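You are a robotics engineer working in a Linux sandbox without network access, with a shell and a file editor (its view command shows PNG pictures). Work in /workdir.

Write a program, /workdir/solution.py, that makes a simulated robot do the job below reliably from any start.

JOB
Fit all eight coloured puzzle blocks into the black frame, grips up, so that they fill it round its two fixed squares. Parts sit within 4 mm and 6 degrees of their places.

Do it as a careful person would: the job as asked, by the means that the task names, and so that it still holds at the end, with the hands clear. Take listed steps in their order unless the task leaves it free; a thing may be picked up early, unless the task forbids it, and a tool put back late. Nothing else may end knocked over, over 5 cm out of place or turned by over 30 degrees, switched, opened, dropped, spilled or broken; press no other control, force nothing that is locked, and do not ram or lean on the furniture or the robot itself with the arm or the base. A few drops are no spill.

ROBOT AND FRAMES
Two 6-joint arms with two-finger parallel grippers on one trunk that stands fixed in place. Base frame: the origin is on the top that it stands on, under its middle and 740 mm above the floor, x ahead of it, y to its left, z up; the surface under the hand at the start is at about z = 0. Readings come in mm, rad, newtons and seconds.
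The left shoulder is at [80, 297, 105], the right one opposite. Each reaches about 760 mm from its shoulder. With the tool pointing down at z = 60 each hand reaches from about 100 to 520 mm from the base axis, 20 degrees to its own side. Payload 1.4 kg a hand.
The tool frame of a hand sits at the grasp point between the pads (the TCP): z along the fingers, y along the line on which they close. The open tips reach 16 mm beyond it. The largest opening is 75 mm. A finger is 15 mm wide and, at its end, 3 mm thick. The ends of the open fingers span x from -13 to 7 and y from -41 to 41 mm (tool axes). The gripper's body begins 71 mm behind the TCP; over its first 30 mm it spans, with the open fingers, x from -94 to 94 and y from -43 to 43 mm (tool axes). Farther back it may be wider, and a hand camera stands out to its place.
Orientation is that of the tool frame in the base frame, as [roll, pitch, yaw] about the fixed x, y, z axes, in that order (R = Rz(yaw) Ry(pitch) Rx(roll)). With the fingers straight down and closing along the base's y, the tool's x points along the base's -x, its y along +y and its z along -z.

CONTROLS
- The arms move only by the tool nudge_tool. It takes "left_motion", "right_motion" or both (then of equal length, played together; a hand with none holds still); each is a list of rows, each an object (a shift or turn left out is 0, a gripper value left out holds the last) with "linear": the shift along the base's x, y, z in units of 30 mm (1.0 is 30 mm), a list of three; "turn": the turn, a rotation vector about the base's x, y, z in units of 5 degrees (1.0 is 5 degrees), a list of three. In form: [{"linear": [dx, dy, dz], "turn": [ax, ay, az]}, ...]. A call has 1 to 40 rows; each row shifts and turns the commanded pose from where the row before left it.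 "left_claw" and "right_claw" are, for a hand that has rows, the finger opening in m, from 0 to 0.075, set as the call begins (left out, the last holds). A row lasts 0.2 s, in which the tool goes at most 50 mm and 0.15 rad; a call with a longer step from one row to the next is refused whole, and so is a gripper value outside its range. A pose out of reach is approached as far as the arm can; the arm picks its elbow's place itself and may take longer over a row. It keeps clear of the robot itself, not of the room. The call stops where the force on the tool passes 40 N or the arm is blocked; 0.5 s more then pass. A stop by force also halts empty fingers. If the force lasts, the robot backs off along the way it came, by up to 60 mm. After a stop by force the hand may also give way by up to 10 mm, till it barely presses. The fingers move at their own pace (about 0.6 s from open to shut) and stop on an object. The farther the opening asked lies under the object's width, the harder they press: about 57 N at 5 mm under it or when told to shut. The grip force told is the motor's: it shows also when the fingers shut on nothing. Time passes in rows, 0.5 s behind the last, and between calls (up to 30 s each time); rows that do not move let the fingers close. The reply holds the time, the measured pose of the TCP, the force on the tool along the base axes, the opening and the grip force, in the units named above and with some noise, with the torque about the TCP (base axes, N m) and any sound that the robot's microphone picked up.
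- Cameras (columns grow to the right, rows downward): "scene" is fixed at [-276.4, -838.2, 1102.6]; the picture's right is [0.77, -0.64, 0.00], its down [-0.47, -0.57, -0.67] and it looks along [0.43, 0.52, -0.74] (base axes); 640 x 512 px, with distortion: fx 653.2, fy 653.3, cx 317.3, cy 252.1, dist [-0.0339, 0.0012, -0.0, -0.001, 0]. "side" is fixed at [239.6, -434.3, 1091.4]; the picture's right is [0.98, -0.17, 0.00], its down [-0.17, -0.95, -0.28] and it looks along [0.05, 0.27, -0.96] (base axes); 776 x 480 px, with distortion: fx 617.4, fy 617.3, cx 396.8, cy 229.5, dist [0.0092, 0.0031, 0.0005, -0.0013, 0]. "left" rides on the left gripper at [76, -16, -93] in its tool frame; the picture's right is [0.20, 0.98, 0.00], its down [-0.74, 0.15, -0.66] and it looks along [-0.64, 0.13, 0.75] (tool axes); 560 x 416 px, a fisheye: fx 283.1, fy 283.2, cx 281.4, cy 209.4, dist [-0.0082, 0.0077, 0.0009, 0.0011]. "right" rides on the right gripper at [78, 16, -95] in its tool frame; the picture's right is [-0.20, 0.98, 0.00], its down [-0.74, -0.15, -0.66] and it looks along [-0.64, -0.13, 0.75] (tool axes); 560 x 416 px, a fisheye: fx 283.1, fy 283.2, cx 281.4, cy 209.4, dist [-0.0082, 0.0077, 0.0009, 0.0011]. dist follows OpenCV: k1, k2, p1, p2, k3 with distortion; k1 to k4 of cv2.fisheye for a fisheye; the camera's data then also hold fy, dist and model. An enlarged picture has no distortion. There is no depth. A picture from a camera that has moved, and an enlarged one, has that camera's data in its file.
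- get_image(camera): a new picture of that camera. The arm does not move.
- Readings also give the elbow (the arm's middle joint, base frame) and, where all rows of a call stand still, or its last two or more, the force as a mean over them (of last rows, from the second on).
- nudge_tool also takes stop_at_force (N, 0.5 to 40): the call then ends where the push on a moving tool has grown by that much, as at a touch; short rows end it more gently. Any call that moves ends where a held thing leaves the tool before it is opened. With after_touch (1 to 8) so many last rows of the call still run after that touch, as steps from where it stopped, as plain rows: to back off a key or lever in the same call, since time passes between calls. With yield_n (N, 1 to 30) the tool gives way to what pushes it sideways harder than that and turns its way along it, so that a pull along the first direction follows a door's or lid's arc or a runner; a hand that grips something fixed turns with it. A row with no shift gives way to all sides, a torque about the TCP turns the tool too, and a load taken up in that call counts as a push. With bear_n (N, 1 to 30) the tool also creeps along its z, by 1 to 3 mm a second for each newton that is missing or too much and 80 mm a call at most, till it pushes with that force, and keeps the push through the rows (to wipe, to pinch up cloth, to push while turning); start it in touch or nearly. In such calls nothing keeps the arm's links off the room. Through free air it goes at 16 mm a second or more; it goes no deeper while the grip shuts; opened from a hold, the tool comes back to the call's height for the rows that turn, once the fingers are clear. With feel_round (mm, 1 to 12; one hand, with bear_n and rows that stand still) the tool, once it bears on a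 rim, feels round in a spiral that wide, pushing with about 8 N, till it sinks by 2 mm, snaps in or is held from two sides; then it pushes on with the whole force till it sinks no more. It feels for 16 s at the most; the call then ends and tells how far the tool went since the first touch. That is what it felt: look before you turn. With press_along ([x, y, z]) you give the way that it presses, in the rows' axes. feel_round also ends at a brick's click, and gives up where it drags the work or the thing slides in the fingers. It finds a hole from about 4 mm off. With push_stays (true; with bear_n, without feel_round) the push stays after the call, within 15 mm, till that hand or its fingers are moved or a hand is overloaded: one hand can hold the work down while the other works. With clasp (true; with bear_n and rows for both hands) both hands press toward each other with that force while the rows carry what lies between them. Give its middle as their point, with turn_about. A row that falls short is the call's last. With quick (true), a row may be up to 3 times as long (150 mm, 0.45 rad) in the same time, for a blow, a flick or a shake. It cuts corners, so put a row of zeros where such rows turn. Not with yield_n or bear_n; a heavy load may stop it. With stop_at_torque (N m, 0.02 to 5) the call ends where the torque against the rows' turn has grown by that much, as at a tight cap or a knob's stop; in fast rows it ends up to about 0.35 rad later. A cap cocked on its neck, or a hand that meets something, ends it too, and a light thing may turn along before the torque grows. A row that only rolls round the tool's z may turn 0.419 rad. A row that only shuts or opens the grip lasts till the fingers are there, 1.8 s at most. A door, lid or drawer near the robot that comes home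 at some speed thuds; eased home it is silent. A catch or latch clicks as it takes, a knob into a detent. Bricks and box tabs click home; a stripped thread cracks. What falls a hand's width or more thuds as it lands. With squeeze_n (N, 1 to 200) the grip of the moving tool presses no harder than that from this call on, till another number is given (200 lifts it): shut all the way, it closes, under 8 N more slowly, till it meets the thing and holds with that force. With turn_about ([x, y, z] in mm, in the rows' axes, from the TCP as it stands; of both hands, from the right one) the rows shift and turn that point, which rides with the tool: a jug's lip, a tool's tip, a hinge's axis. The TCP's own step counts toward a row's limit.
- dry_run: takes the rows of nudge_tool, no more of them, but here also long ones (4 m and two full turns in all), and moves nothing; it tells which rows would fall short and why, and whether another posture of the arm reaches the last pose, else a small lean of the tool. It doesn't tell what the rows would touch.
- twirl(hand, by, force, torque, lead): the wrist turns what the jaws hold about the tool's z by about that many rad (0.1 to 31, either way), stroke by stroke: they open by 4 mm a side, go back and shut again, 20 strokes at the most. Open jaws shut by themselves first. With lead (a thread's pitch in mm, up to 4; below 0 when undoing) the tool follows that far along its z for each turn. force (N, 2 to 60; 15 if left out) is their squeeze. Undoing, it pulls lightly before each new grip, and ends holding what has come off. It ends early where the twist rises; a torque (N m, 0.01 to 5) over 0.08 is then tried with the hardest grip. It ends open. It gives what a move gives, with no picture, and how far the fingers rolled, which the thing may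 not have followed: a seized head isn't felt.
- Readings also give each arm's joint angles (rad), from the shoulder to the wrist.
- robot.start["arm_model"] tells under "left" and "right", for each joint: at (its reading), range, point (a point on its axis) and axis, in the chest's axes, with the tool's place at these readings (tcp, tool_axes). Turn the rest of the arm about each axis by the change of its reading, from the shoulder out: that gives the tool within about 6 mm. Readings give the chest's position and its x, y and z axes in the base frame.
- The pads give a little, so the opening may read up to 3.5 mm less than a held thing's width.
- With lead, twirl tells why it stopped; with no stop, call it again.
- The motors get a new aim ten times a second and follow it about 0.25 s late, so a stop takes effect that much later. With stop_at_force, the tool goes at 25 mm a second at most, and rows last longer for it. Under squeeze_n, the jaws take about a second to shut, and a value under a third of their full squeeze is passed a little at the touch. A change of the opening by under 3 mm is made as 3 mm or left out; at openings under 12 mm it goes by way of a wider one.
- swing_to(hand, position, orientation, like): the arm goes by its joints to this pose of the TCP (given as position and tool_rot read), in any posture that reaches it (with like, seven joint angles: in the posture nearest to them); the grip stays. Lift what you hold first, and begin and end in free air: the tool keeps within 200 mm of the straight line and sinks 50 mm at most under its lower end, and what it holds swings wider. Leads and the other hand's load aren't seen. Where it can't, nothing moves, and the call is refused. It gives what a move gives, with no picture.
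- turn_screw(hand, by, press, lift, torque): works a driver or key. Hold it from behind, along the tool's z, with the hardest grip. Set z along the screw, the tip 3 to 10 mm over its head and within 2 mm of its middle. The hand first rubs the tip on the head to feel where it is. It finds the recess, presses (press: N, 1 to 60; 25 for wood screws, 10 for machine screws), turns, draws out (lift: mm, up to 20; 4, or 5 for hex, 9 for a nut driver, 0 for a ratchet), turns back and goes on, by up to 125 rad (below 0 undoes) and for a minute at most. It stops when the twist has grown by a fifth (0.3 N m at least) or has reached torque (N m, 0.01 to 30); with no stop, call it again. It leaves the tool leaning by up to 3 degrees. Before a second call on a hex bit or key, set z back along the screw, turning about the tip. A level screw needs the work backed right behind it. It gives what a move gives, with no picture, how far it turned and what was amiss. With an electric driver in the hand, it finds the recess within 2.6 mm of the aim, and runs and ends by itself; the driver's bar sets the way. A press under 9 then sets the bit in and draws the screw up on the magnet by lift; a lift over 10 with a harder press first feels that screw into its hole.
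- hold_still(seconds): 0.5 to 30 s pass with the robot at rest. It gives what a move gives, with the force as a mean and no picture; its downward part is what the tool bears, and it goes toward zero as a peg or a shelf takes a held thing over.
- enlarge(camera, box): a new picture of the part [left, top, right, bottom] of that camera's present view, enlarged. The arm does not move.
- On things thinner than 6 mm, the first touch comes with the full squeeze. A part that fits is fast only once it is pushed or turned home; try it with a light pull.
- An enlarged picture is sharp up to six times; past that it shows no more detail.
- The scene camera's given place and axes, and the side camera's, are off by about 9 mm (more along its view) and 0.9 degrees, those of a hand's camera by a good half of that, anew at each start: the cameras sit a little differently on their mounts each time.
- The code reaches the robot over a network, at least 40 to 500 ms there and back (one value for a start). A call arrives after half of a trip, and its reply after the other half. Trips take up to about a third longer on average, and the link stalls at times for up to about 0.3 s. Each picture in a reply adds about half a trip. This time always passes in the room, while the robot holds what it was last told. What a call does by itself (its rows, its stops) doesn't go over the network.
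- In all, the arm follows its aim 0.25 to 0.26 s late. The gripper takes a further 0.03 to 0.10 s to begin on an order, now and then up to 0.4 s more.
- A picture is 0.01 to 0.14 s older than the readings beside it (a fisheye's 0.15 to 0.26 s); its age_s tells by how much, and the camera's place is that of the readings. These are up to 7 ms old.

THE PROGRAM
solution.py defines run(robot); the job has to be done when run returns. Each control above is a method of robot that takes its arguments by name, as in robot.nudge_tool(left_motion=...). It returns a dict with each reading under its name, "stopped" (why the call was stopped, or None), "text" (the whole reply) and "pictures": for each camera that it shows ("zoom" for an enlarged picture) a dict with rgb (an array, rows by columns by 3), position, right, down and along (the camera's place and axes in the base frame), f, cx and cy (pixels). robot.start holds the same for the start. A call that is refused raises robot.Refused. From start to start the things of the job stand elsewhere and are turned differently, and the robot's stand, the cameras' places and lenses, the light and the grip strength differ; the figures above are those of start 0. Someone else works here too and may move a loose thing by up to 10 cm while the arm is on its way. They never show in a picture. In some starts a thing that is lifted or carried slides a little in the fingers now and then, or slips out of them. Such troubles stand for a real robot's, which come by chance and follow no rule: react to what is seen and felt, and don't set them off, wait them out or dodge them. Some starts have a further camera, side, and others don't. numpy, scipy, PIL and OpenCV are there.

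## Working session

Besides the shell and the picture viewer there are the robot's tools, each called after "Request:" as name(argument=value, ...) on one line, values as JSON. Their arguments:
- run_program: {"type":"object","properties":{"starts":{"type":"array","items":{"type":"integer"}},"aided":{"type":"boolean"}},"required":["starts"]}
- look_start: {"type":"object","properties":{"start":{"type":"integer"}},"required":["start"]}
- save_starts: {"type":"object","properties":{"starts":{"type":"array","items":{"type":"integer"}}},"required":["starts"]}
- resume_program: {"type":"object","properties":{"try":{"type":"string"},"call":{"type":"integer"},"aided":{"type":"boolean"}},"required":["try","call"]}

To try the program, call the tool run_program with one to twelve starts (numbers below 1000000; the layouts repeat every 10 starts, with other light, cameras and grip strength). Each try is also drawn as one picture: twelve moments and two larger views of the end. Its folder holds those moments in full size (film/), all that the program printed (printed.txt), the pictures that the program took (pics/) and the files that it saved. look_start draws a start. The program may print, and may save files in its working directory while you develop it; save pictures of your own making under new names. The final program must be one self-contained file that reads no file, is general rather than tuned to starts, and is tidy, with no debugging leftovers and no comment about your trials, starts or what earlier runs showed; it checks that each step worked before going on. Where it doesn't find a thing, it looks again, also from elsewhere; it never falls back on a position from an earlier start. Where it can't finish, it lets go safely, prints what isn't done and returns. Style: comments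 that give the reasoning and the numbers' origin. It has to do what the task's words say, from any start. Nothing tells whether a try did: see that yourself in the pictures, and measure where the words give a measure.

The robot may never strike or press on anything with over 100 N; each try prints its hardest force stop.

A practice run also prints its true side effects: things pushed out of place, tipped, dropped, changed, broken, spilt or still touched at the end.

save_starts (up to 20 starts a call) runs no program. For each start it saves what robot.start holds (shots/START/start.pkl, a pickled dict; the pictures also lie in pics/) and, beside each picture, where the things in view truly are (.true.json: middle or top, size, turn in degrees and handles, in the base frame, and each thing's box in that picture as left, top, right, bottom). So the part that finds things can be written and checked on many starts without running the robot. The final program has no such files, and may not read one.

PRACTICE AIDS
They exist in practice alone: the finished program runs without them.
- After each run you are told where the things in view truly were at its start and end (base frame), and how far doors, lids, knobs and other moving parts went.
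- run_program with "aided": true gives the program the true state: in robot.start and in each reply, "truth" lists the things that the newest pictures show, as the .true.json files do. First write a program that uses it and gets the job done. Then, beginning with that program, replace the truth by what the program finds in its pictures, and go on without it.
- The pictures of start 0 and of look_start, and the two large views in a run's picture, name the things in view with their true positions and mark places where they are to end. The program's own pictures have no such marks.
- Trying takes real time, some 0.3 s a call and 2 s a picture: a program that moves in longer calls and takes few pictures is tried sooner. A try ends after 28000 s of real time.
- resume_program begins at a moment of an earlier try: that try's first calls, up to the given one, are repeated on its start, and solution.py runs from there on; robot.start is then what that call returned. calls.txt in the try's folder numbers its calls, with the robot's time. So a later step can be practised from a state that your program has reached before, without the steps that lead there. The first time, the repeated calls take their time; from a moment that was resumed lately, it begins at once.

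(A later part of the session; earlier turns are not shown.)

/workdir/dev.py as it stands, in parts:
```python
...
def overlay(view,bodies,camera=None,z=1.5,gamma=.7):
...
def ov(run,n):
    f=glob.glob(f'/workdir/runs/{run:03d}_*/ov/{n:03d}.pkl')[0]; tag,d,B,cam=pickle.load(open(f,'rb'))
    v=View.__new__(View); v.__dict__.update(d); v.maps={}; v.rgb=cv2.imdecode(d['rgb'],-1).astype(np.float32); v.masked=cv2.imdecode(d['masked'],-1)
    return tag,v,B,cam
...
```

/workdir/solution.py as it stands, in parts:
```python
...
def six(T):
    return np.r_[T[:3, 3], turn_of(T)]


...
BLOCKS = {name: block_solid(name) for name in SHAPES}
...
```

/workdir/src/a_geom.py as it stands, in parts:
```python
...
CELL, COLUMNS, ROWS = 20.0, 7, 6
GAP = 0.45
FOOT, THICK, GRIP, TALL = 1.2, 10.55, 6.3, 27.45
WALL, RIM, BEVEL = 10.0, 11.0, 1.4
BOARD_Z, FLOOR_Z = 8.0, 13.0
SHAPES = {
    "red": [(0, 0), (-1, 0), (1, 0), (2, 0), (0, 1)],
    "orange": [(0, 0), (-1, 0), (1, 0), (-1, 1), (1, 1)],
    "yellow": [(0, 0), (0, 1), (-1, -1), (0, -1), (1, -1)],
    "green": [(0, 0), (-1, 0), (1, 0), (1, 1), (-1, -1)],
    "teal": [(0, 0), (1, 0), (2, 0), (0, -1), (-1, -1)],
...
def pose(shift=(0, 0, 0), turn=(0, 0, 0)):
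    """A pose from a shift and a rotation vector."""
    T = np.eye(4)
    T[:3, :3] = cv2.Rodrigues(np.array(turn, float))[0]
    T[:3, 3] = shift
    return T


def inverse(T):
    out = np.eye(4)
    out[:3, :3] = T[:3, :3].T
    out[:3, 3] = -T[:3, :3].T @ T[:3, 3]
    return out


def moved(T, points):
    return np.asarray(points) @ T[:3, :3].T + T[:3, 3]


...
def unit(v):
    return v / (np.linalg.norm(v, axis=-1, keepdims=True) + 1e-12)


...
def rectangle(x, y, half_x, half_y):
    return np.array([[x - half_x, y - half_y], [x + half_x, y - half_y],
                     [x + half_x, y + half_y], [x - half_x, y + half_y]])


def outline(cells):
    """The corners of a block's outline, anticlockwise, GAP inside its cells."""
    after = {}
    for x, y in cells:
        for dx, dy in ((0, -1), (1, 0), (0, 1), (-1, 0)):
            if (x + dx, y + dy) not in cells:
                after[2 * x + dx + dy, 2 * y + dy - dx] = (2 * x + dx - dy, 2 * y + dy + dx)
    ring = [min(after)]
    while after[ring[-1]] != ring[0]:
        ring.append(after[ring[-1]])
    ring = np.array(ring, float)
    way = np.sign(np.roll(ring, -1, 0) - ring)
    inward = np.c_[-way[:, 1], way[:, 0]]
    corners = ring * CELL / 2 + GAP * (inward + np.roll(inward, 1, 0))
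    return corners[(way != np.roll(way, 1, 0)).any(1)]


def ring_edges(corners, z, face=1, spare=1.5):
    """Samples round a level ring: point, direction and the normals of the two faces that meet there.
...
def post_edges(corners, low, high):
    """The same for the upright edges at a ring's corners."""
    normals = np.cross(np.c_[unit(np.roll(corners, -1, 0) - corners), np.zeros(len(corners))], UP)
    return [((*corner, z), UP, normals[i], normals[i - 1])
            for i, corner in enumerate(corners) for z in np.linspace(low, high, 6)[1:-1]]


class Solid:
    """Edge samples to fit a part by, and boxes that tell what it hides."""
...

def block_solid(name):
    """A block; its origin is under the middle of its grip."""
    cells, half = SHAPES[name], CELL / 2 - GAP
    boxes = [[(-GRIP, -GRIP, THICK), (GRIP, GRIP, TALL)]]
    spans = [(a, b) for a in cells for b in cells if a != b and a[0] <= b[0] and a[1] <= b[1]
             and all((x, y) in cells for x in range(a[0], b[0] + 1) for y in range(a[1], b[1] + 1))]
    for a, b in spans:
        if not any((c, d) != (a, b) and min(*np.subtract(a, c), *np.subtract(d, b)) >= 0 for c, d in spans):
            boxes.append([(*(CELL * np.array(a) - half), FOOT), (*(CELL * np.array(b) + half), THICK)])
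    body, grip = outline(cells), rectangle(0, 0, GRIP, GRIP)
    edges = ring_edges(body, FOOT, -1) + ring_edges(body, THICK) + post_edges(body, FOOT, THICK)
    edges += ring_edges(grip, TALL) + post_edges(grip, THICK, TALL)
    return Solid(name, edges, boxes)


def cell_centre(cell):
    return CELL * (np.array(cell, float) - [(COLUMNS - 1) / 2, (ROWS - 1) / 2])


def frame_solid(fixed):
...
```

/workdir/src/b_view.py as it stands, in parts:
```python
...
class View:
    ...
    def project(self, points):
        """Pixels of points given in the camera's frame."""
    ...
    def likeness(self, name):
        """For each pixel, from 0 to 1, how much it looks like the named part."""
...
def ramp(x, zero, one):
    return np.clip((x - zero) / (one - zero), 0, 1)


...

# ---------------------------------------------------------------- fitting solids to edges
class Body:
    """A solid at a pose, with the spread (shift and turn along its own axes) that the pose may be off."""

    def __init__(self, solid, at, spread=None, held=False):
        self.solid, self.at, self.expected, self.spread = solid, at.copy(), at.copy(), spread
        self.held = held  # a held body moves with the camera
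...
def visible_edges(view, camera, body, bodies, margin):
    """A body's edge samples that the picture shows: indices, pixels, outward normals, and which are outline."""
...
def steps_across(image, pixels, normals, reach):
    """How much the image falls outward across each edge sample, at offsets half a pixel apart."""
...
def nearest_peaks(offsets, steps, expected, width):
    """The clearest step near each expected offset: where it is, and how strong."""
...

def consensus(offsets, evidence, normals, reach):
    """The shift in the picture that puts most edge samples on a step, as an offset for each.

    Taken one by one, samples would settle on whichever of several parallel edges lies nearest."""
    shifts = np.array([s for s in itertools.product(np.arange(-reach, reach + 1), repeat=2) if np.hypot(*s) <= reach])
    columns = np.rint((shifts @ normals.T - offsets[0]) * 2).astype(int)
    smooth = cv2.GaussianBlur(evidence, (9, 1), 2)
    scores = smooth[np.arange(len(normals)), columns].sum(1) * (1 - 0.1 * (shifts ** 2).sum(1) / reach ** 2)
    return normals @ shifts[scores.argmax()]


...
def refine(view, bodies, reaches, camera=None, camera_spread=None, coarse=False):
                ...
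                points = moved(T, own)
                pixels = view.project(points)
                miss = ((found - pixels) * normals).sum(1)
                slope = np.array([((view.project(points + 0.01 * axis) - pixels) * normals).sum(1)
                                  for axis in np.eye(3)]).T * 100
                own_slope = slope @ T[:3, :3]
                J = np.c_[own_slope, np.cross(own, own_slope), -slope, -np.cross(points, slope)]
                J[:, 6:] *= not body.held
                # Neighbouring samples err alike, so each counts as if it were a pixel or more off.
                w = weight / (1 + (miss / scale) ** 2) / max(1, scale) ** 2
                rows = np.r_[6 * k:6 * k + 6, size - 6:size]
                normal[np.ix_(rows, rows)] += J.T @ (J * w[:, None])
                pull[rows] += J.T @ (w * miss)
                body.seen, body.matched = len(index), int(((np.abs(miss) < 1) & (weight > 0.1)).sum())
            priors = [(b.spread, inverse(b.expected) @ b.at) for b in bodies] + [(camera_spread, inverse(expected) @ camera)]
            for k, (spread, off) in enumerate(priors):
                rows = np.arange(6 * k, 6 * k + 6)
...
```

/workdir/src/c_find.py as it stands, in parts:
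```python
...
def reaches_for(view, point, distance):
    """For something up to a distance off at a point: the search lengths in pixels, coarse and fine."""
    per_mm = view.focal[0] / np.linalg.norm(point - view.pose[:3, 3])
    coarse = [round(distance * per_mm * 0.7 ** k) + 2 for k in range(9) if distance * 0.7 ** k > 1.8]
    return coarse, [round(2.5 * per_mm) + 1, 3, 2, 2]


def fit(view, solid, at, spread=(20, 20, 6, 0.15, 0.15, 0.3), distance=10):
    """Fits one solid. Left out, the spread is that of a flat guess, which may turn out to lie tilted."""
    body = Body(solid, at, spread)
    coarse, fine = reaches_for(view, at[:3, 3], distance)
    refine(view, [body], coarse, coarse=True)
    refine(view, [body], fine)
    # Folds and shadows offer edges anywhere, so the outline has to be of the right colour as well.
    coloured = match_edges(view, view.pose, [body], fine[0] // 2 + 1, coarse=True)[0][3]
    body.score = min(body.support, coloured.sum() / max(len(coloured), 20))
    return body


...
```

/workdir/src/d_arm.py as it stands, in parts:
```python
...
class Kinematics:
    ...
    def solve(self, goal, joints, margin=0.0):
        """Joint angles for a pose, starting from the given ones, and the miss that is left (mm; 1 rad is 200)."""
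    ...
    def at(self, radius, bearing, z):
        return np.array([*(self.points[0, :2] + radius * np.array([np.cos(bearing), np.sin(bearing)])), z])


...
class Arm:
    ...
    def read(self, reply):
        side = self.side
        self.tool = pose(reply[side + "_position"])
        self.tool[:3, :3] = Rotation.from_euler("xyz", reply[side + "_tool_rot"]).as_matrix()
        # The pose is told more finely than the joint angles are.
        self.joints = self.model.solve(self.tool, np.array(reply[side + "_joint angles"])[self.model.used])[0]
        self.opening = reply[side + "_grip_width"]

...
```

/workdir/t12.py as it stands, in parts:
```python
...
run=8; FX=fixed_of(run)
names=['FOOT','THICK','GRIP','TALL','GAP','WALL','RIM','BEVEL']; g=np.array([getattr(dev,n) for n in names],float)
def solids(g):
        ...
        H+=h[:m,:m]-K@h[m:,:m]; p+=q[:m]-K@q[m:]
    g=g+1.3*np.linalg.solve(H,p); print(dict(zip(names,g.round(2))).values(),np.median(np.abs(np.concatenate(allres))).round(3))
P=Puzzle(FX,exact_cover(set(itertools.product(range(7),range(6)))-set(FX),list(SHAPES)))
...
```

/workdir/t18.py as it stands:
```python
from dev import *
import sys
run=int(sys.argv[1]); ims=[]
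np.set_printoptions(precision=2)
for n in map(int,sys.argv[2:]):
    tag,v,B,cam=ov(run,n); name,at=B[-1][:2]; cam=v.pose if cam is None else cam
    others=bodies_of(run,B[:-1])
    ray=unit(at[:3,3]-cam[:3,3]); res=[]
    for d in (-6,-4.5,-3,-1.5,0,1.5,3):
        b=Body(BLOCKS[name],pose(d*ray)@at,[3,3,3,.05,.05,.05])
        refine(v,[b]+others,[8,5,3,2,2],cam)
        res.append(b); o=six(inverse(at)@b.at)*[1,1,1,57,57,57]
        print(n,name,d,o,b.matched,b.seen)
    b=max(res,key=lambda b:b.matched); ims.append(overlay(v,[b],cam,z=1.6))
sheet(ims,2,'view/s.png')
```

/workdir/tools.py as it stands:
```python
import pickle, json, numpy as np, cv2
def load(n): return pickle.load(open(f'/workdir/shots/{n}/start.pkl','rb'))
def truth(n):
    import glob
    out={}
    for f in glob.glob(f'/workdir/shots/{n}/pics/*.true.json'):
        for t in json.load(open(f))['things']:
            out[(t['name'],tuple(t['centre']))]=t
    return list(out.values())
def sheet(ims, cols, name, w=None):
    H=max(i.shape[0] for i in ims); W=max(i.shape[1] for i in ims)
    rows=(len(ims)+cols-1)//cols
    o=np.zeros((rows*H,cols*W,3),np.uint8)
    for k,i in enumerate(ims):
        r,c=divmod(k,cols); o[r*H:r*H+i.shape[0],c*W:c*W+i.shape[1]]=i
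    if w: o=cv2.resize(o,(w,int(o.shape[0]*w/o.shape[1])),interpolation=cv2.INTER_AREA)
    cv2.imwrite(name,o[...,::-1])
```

View /workdir/view/s.png

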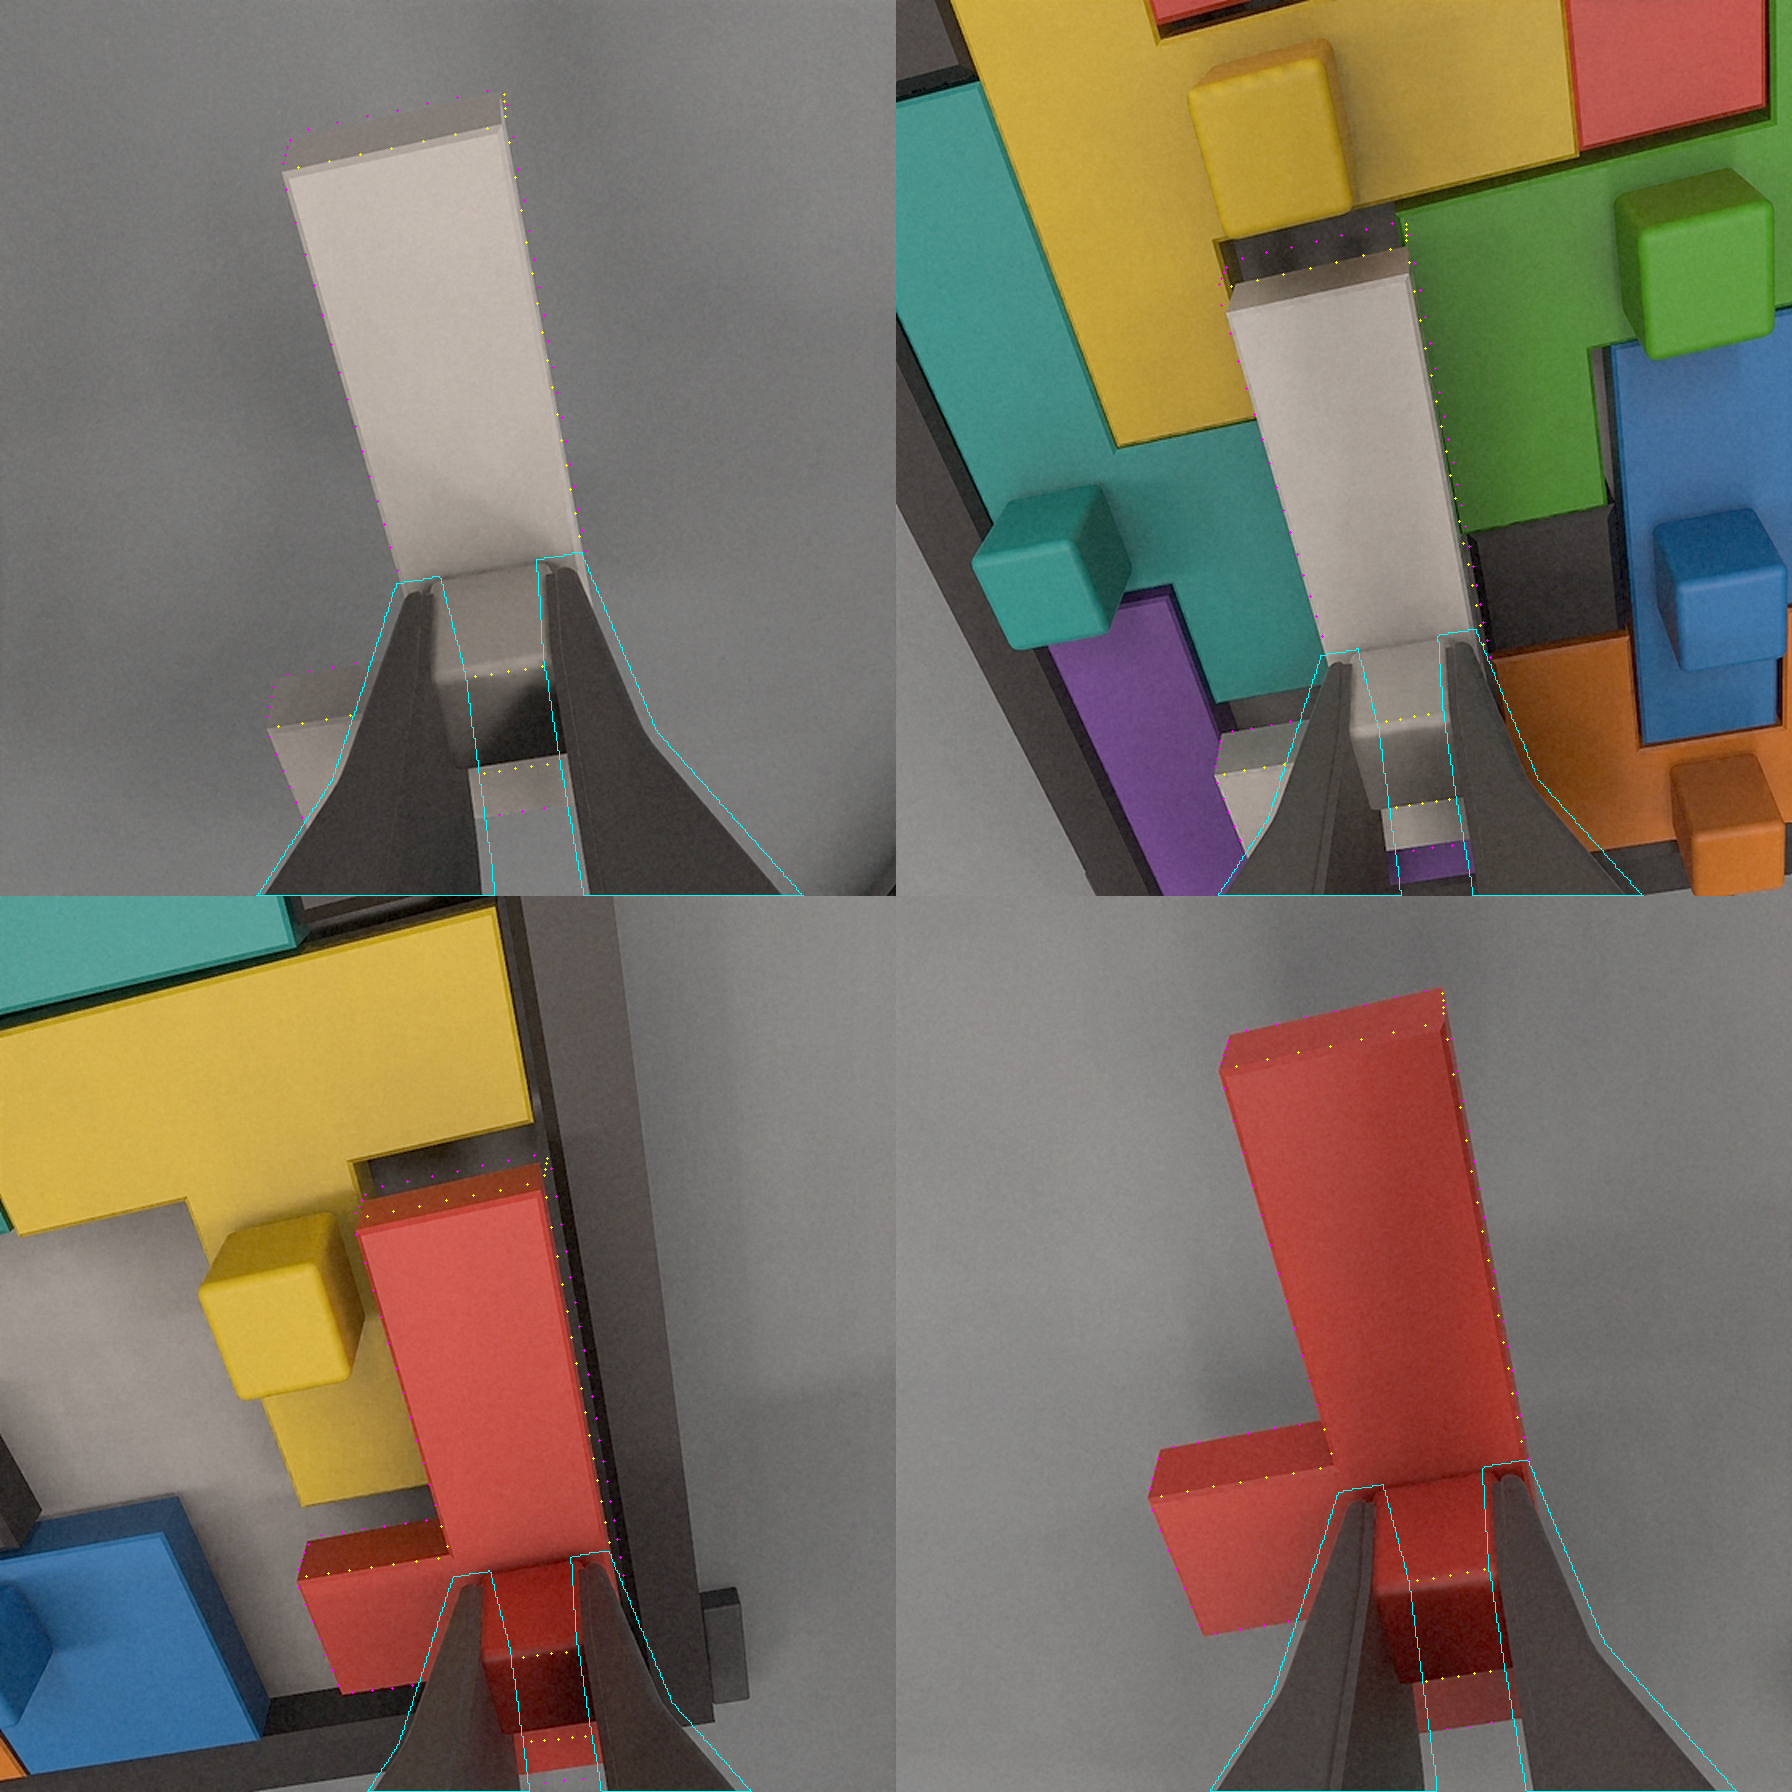

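```bash
cd /workdir && cp -r src src_v1 && python - <<'E'
p='src/b_view.py'; s=open(p).read()
a=s.index("def consensus("); 
s=s[:a]+'''def pixel_slopes(view, T, points, normals):
    """How far edge samples move across themselves in the picture, with their body's pose and with the camera's."""
    seen = moved(T, points)
    slope = np.array([((view.project(seen + 0.01 * axis) - view.project(seen)) * normals).sum(1)
                      for axis in np.eye(3)]).T * 100
    own = slope @ T[:3, :3]
    return np.c_[own, np.cross(points, own), -slope, -np.cross(seen, slope)]


def consensus(offsets, steps, slopes):
    """The offsets at which one change of pose puts most edge samples on a step.

    Left to itself, a fit settles on whichever of several parallel edges lies nearest, so many fits
    are run side by side from scattered poses. The slopes are scaled to the pose's spread."""
    table = np.array([nearest_peaks(offsets, steps, offset, 8) for offset in offsets[::2]])
    changes = np.random.default_rng(0).normal(size=(150, 6)) * np.linspace(0, 1.5, 150)[:, None]
    for scale in (5, 3, 2, 1.4, 1, 1):
        expected = changes @ slopes.T
        rows = np.clip(np.rint(expected - offsets[0]), 0, len(table) - 1).astype(int)
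        found, strength = np.moveaxis(table[rows, :, np.arange(len(slopes))], -1, 0)
        weight = np.sqrt(ramp(strength, 4, 60)) / (1 + ((found - expected) / scale) ** 2)
        normal = (slopes.T * weight[:, None]) @ slopes + np.eye(6) * scale ** 2
        changes = np.linalg.solve(normal, ((weight * found) @ slopes)[..., None])[..., 0]
    return expected[np.argmax(weight.sum(1) - 0.5 * (changes ** 2).sum(1))]


def match_edges(view, camera, bodies, reach, coarse):
    """Pairs each body's visible edge samples with places in the picture, up to `reach` pixels off.

    Coarse matching follows only the outline in the part's own colour, which nothing else is mistaken
    for. Fine matching takes every edge, save those that have another too close beside them."""
    edges = [visible_edges(view, camera, body, bodies, 3) for body in bodies]
    all_pixels, all_normals = (np.concatenate([e[k] for e in edges]) for k in (1, 2))
    tree = cKDTree(all_pixels)
    matches = []
    for body, (index, pixels, normals, rim) in zip(bodies, edges):
        keep = body.solid.points[index, 2] == THICK if body.solid.name == "white" else rim
        if len(index) and not coarse:
            near = np.minimum(tree.query(pixels, 8, distance_upper_bound=8)[1], len(all_pixels) - 1)
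            apart = all_pixels[near] - pixels[:, None]
            across = np.abs((apart * normals[:, None]).sum(2))
            parallel = np.abs((all_normals[near] * normals[:, None]).sum(2)) > 0.9
            keep = ~(parallel & (across > 0.3) & (across < 3) & (np.linalg.norm(apart, axis=2) < 8)).any(1)
        index, pixels, normals = index[keep], pixels[keep], normals[keep]
        offset = weight = np.zeros(0)
        if len(index) and coarse:
            offsets, steps = steps_across(view.likeness(body.solid.name), pixels, normals, reach)
            offset, strength = nearest_peaks(offsets, np.maximum(steps, 0), 0, reach)
            weight = ramp(strength, 0.08, 0.3)
        elif len(index):
            offsets, steps = steps_across(view.rgb, pixels, normals, reach)
            steps, expected = np.linalg.norm(steps, axis=2), 0
            if reach > 3:
                spread = np.clip(0 if body.spread is None else body.spread, *SCATTER)
                slopes = pixel_slopes(view, inverse(camera) @ body.at, body.solid.points[index], normals)
                expected = consensus(offsets, steps, slopes[:, :6] * spread)
            offset, strength = nearest_peaks(offsets, steps, expected, min(reach, 3))
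            weight = ramp(strength, 4, 25)
        matches.append((index, pixels + normals * offset[:, None], normals, weight))
    return matches


def refine(view, bodies, reaches, camera=None, camera_spread=None, coarse=False):
    """Moves the bodies that have a spread, and the camera if it has one, till the edges fit. Returns the camera."""
    camera = expected = view.pose if camera is None else camera
    size = 6 * len(bodies) + 6
    for reach in reaches:
        matches = match_edges(view, camera, bodies, reach, coarse)
        for round_ in range(3):
            scale = 0.3 * reach / (1 + round_ * (0.5 if coarse else 0.2 * reach))
            normal, pull = np.zeros((size, size)), np.zeros(size)
            for k, (body, (index, found, normals, weight)) in enumerate(zip(bodies, matches)):
                T, points = inverse(camera) @ body.at, body.solid.points[index]
                miss = ((found - view.project(moved(T, points))) * normals).sum(1)
                J = pixel_slopes(view, T, points, normals)
                J[:, 6:] *= not body.held
'''+s[s.index("                # Neighbouring samples err alike"):]
s=s.replace('''# ---------------------------------------------------------------- fitting solids to edges
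''','''# ---------------------------------------------------------------- fitting solids to edges
# The least and the most by which a pose is taken to be off once its outline fits (mm, rad).
SCATTER = [0.7, 0.7, 0.4, 0.004, 0.004, 0.01], [2, 2, 2, 0.025, 0.025, 0.025]


''')
open(p,'w').write(s)
p='src/a_geom.py'; s=open(p).read()
s=s.replace("FOOT, THICK, GRIP, TALL = 1.2, 10.55, 6.3, 27.45","FOOT, THICK, TOP, GRIP, TALL = 1.2, 10.55, 11.0, 6.3, 27.45")
s=s.replace("edges += ring_edges(grip, TALL) + post_edges","edges += ring_edges(grip, TOP) + ring_edges(grip, TALL) + post_edges")
open(p,'w').write(s)
p='src/c_find.py'; s=open(p).read()
s=s.replace("[round(2.5 * per_mm) + 1, 3, 2, 2]","[round(4 * per_mm) + 1, 3, 2, 2]").replace("fine[0] // 2 + 1","fine[0] // 3 + 1")
open(p,'w').write(s)
E
sed -i "s/names=\['FOOT','THICK','GRIP'/names=['FOOT','THICK','TOP','GRIP'/" t12.py; sed -i 's/\[8,5,3,2,2\]/[19,3,2,2]/' t18.py
time python t18.py 8 142 147 103 98; time python t12.py | head -6
```

```text
142 white -6 [ 0.06  0.26  0.49  0.98 -0.33  0.03] 61 80
142 white -4.5 [ 1.08 -0.27 -1.24 -0.11 -1.32  0.15] 57 76
142 white -3 [ 1.29 -0.26 -1.32  0.24 -1.72  0.18] 61 76
142 white -1.5 [ 1.32 -0.26 -1.34  0.29 -1.78  0.19] 61 76
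142 white 0 [ 1.33 -0.27 -1.35  0.31 -1.8   0.19] 61 76
142 white 1.5 [ 1.35 -0.27 -1.36  0.32 -1.82  0.19] 61 76
142 white 3 [ 1.36 -0.27 -1.37  0.32 -1.84  0.19] 61 76
147 white -6 [-1.    0.67  2.34  1.64  1.24  0.  ] 67 104
147 white -4.5 [-1.01  0.67  2.33  1.57  1.29  0.  ] 67 104
147 white -3 [-0.99  0.66  2.31  1.6   1.25  0.  ] 66 104
147 white -1.5 [ 2.07 -0.52 -1.73  0.82  2.   -0.96] 59 71
147 white 0 [ 2.07 -0.52 -1.73  0.82  1.99 -0.96] 59 71
147 white 1.5 [ 2.08 -0.53 -1.74  0.81  1.99 -0.96] 59 71
147 white 3 [ 2.09 -0.54 -1.78  0.79  1.97 -0.96] 61 71
103 red -6 [-0.06 -0.03 -0.09  0.79 -0.04 -0.39] 66 80
103 red -4.5 [-0.08 -0.02 -0.1   0.77 -0.02 -0.39] 65 81
103 red -3 [-0.08 -0.01 -0.11  0.77 -0.01 -0.39] 65 81
103 red -1.5 [-0.09 -0.01 -0.12  0.77 -0.   -0.39] 65 81
103 red 0 [-0.1  -0.01 -0.13  0.78  0.01 -0.39] 65 81
103 red 1.5 [-0.1  -0.   -0.14  0.78  0.01 -0.39] 65 81
103 red 3 [-0.11  0.   -0.15  0.78  0.02 -0.39] 65 81
98 red -6 [-0.3   0.11 -0.42  0.24  0.34  0.04] 81 86
98 red -4.5 [-0.31  0.12 -0.43  0.25  0.35  0.05] 81 86
98 red -3 [-0.31  0.12 -0.43  0.25  0.36  0.05] 81 86
98 red -1.5 [-0.31  0.12 -0.44  0.26  0.36  0.05] 82 86
98 red 0 [-0.32  0.12 -0.44  0.26  0.36  0.05] 81 86
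98 red 1.5 [-0.32  0.13 -0.45  0.26  0.36  0.05] 81 86
98 red 3 [-0.32  0.13 -0.45  0.26  0.37  0.05] 81 86
30
dict_values([np.float64(1.28), np.float64(10.64), np.float64(11.21), np.float64(6.31), np.float64(27.51), np.float64(0.43), np.float64(9.97), np.float64(11.04), np.float64(1.37)]) 0.144
dict_values([np.float64(1.31), np.float64(10.64), np.float64(11.37), np.float64(6.32), np.float64(27.5), np.float64(0.42), np.float64(9.95), np.float64(11.05), np.float64(1.35)]) 0.143
dict_values([np.float64(1.26), np.float64(10.6), np.float64(11.49), np.float64(6.32), np.float64(27.47), np.float64(0.41), np.float64(9.94), np.float64(11.06), np.float64(1.34)]) 0.139
dict_values([np.float64(1.27), np.float64(10.61), np.float64(11.59), np.float64(6.32), np.float64(27.48), np.float64(0.41), np.float64(9.94), np.float64(11.07), np.float64(1.34)]) 0.135
12 
real	0m3.266s
user	0m2.972s
sys	0m0.160s

real	0m16.290s
user	0m15.862s
sys	0m0.332s
```

```bash
cd /workdir && cat > t19.py <<'E'
from dev import *
import sys
run=8; n=142
tag,v,B,cam=ov(run,n); name,at=B[-1][:2]; cam=v.pose
ray=unit(at[:3,3]-cam[:3,3]); ims=[]
for d in (-6,0):
    b=Body(BLOCKS[name],pose(d*ray)@at,[3,3,3,.05,.05,.05]); refine(v,[b],[19,3,2,2],cam)
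    print(six(inverse(v.pose)@b.at))
    im=overlay(v,[b],cam,z=4,gamma=1.3)
    ims+= [im[180:700,650:1350], im[1380:2150,600:1550][:, :][:,:]]
sheet(ims,2,'view/s.png')
E
python t19.py
```

```text
[  3.818 -20.014 152.349  -1.93   -1.579  -0.607]
[  3.543 -20.262 154.612  -1.956  -1.592  -0.594]
```

View /workdir/view/s.png

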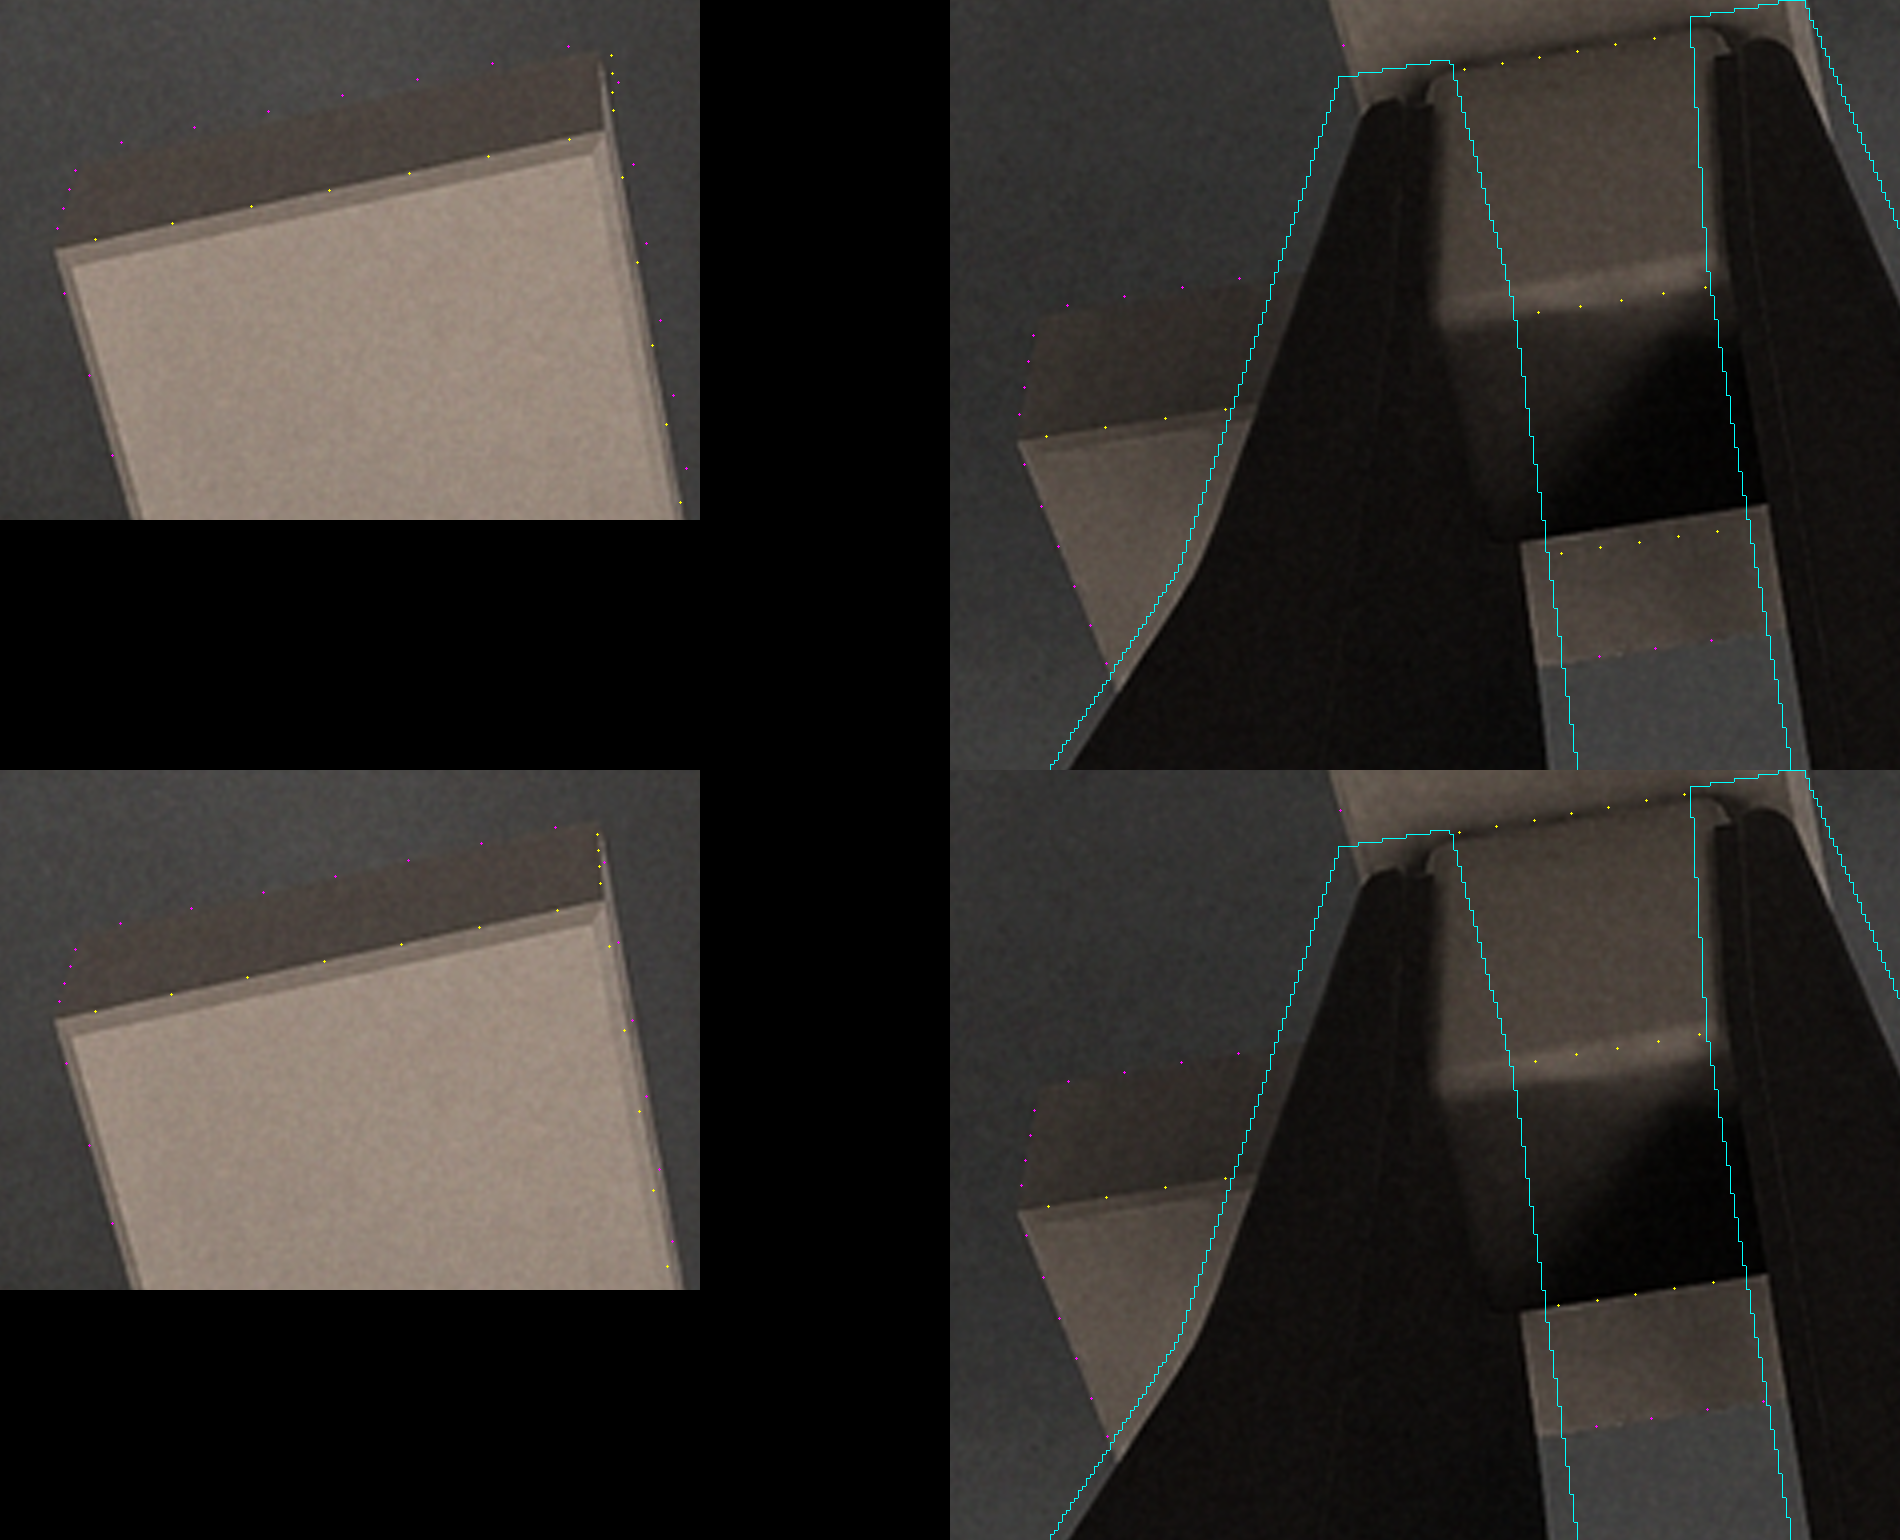

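```bash
cd /workdir && python - <<'E'
p='src/a_geom.py'; s=open(p).read()
s=s.replace("FOOT, THICK, TOP, GRIP, TALL = 1.2, 10.55, 11.0, 6.3, 27.45","FOOT, THICK, TOP, CHAMFER, GRIP, TALL = 1.25, 10.6, 11.4, 0.8, 6.3, 27.5")
s=s.replace('''def outline(cells):
    """The corners of a block's outline, anticlockwise, GAP inside its cells."""''','''def outline(cells, inset):
    """The corners of a block's outline, anticlockwise, so far inside its cells."""''')
s=s.replace("ring * CELL / 2 + GAP * (inward","ring * CELL / 2 + inset * (inward")
a=s.index("def block_solid"); b=s.index("def cell_centre")
s=s[:a]+'''def block_solid(name):
    """A block; its origin is under the middle of its grip."""
    cells = SHAPES[name]
    spans = [(a, b) for a in cells for b in cells if a != b and a[0] <= b[0] and a[1] <= b[1]
             and all((x, y) in cells for x in range(a[0], b[0] + 1) for y in range(a[1], b[1] + 1))]
    spans = [(a, b) for a, b in spans
             if not any((c, d) != (a, b) and min(*np.subtract(a, c), *np.subtract(d, b)) >= 0 for c, d in spans)]
    body, grip = outline(cells, GAP), rectangle(0, 0, GRIP, GRIP)
    edges = ring_edges(body, FOOT, -1) + post_edges(body, FOOT, THICK)
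    edges += ring_edges(grip, TOP) + ring_edges(grip, TALL) + post_edges(grip, TOP, TALL)
    boxes = [[(-GRIP, -GRIP, TOP), (GRIP, GRIP, TALL)]]
    for inset, top in ((GAP, THICK), (GAP + CHAMFER, TOP)):
        half = CELL / 2 - inset
        edges += ring_edges(outline(cells, inset), top)
        boxes += [[(*(CELL * np.array(a) - half), FOOT), (*(CELL * np.array(b) + half), top)] for a, b in spans]
    return Solid(name, edges, boxes)


'''+s[b:]
open(p,'w').write(s)
p='src/b_view.py'; s=open(p).read()
s=s.replace('''    tree = cKDTree(all_pixels)
''','''    # The upper edge of a block's chamfer is faint: it gives way to the lower one where they merge.
    faint = [body.solid.points[edge[0], 2] == TOP for body, edge in zip(bodies, edges)]
    tree, all_faint = cKDTree(all_pixels), np.concatenate(faint)
''')
s=s.replace('''    for body, (index, pixels, normals, rim) in zip(bodies, edges):
''','''    for body, (index, pixels, normals, rim), own_faint in zip(bodies, edges, faint):
''')
s=s.replace('''            parallel = np.abs((all_normals[near] * normals[:, None]).sum(2)) > 0.9
            keep = ~(parallel & (across''','''            rival = (np.abs((all_normals[near] * normals[:, None]).sum(2)) > 0.9) & (all_faint[near] <= own_faint[:, None])
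            keep = ~(rival & (across''')
open(p,'w').write(s)
E
sed -i "s/'TOP','GRIP'/'TOP','CHAMFER','GRIP'/; s/print(dict(zip(names,g.round(2))).values()/print(g.round(2)/" t12.py
time python t18.py 8 142 147 103 98; time python t12.py | head -5
```

```text
142 white -6 [-3.58  1.25  4.44  0.64  2.18  0.12] 56 116
142 white -4.5 [-2.59  1.13  4.06  0.09  2.62  0.12] 52 113
142 white -3 [-2.59  1.11  4.06  0.06  2.61  0.1 ] 53 114
142 white -1.5 [-0.35  0.5   0.34 -0.91 -1.7  -0.26] 64 144
142 white 0 [-0.04  0.04  0.03 -0.13  0.16  0.03] 59 117
142 white 1.5 [ 1.24 -0.16 -1.1   0.72 -1.77  0.19] 71 120
142 white 3 [ 1.31 -0.19 -1.2   0.72 -1.86  0.19] 70 121
147 white -6 [-3.04  0.46  4.21 -0.79  2.54 -0.89] 77 116
147 white -4.5 [-3.03  0.45  4.2  -0.8   2.53 -0.89] 77 116
147 white -3 [-1.09  0.77  2.63  1.12  4.23 -0.88] 72 113
147 white -1.5 [ 0.51  0.02  0.05  0.48  2.15 -0.65] 80 112
147 white 0 [ 1.99 -0.47 -1.61  0.9   2.12 -0.98] 81 116
147 white 1.5 [ 2.05 -0.5  -1.72  0.9   2.02 -0.96] 90 115
147 white 3 [ 2.06 -0.51 -1.74  0.9   2.   -0.96] 91 115
103 red -6 [ 3.18 -1.71  3.98 -0.48 -2.16  0.45] 85 133
103 red -4.5 [-0.07 -0.02 -0.1  -0.03 -0.01  0.02] 93 129
103 red -3 [-0.08 -0.02 -0.12 -0.03  0.01  0.03] 92 129
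103 red -1.5 [-0.09 -0.01 -0.13 -0.03  0.02  0.03] 92 129
103 red 0 [-0.1  -0.01 -0.14 -0.03  0.03  0.03] 92 129
103 red 1.5 [-0.1  -0.01 -0.15 -0.03  0.04  0.03] 91 129
103 red 3 [-0.11 -0.   -0.16 -0.02  0.04  0.03] 91 129
98 red -6 [ 0.47 -0.28  0.63  0.23 -0.65 -0.03] 85 133
98 red -4.5 [-0.22  0.07 -0.32  0.16  0.2   0.02] 95 140
98 red -3 [-0.25  0.08 -0.37  0.18  0.25  0.02] 99 140
98 red -1.5 [-0.27  0.09 -0.4   0.18  0.28  0.03] 96 138
98 red 0 [-0.28  0.1  -0.42  0.2   0.31  0.03] 95 137
98 red 1.5 [-0.29  0.1  -0.43  0.2   0.31  0.03] 95 137
98 red 3 [-0.31  0.11 -0.45  0.2   0.34  0.04] 93 136
30
[ 1.3  10.65 11.29  0.5   6.3  27.52  0.43  9.97 11.03  1.37] 0.199
[ 1.29 10.6  11.25  0.45  6.31 27.47  0.41  9.95 11.05  1.36] 0.151
[ 1.34 10.63 11.29  0.43  6.3  27.5   0.42  9.94 11.05  1.35] 0.144
[ 1.34 10.64 11.3   0.43  6.31 27.5   0.42  9.94 11.06  1.35] 0.147
real	0m4.457s
user	0m4.295s
sys	0m0.093s

real	0m20.711s
user	0m20.454s
sys	0m0.188s
```

```bash
cd /workdir && sed -i 's/= 1.25, 10.6, 11.4, 0.8, 6.3, 27.5/= 1.3, 10.65, 11.25, 0.45, 6.3, 27.5/; s/^GAP = 0.45/GAP = 0.42/; s/= 10.0, 11.0, 1.4/= 10.0, 11.05, 1.35/' src/a_geom.py && python t18.py 8 142 147 103 98 141 140;  python t12.py | head -5
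```

```text
142 white -6 [-1.63  0.81  2.23  0.79  0.61  0.12] 58 99
142 white -4.5 [-1.59  0.79  2.17  0.75  0.56  0.11] 57 98
142 white -3 [-1.57  0.32  1.19 -1.27  1.19  0.06] 57 131
142 white -1.5 [-1.44  0.23  0.96 -1.48  1.1   0.03] 65 129
142 white 0 [ 0.23 -0.27 -0.99 -1.66  0.33  0.04] 100 128
142 white 1.5 [ 0.23 -0.27 -1.   -1.66  0.32  0.04] 100 128
142 white 3 [ 1.37 -0.24 -1.45  0.3  -1.76  0.18] 75 98
147 white -6 [-1.85  1.14  3.4   1.68  1.17  0.05] 66 111
147 white -4.5 [-1.08  0.85  2.41  1.45  1.32 -0.21] 59 101
147 white -3 [-1.03  0.84  2.38  1.56  1.23 -0.2 ] 59 104
147 white -1.5 [ 1.41 -0.26 -1.08  0.74  1.7  -0.74] 61 81
147 white 0 [ 2.06 -0.51 -1.84  0.68  2.13 -0.97] 72 83
147 white 1.5 [ 2.06 -0.51 -1.85  0.67  2.13 -0.97] 72 83
147 white 3 [ 2.06 -0.51 -1.86  0.67  2.12 -0.97] 72 83
103 red -6 [-0.05 -0.05 -0.23  0.89 -0.22 -0.4 ] 84 98
103 red -4.5 [-0.06 -0.04 -0.24  0.89 -0.22 -0.4 ] 85 98
103 red -3 [-0.06 -0.04 -0.25  0.89 -0.21 -0.4 ] 84 98
103 red -1.5 [-0.07 -0.04 -0.25  0.89 -0.2  -0.4 ] 84 98
103 red 0 [-0.07 -0.03 -0.26  0.89 -0.19 -0.4 ] 84 98
103 red 1.5 [-0.08 -0.03 -0.27  0.9  -0.19 -0.4 ] 84 98
103 red 3 [-0.08 -0.03 -0.28  0.9  -0.18 -0.4 ] 84 98
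98 red -6 [-0.32  0.1  -0.58  0.34  0.19  0.04] 108 119
98 red -4.5 [-0.32  0.1  -0.58  0.34  0.19  0.04] 108 119
98 red -3 [-0.32  0.11 -0.58  0.35  0.19  0.04] 108 119
98 red -1.5 [-0.32  0.11 -0.59  0.35  0.19  0.04] 108 119
98 red 0 [-0.33  0.11 -0.59  0.36  0.19  0.04] 108 119
98 red 1.5 [-0.33  0.11 -0.6   0.36  0.19  0.04] 108 119
98 red 3 [-0.33  0.11 -0.6   0.36  0.2   0.04] 108 119
141 white -6 [-3.01  0.58  2.58  0.21 -0.5   0.12] 71 125
141 white -4.5 [-1.2   0.28  1.12  0.14  0.53 -0.15] 76 123
141 white -3 [-0.57  0.17  0.57  0.14  0.93 -0.27] 101 122
141 white -1.5 [-0.56  0.17  0.56  0.13  0.91 -0.26] 102 122
141 white 0 [ 1.05 -0.27 -1.66 -0.24 -0.97  0.14] 96 118
141 white 1.5 [ 1.08 -0.28 -1.71 -0.25 -1.02  0.14] 96 117
141 white 3 [ 1.11 -0.29 -1.76 -0.31 -1.05  0.14] 97 117
140 white -6 [-0.85  0.05  0.72 -0.63  0.2  -0.1 ] 132 177
140 white -4.5 [-1.3   0.22  1.71 -0.59  1.9  -0.47] 123 154
140 white -3 [ 0.15 -0.04 -0.38 -0.29  0.11 -0.04] 101 120
140 white -1.5 [ 0.15 -0.04 -0.38 -0.29  0.11 -0.04] 100 120
140 white 0 [ 0.16 -0.05 -0.4  -0.29  0.09 -0.04] 102 119
140 white 1.5 [ 0.17 -0.05 -0.42 -0.32  0.08 -0.04] 103 119
140 white 3 [ 0.18 -0.06 -0.43 -0.32  0.07 -0.04] 103 119
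30
[ 1.26 10.59 11.23  0.46  6.31 27.46  0.41  9.95 11.04  1.34] 0.168
[ 1.29 10.58 11.24  0.46  6.31 27.45  0.41  9.94 11.06  1.34] 0.15
[ 1.27 10.58 11.23  0.46  6.31 27.44  0.41  9.94 11.06  1.34] 0.146
[ 1.28 10.58 11.23  0.46  6.31 27.45  0.41  9.93 11.06  1.33] 0.145
```

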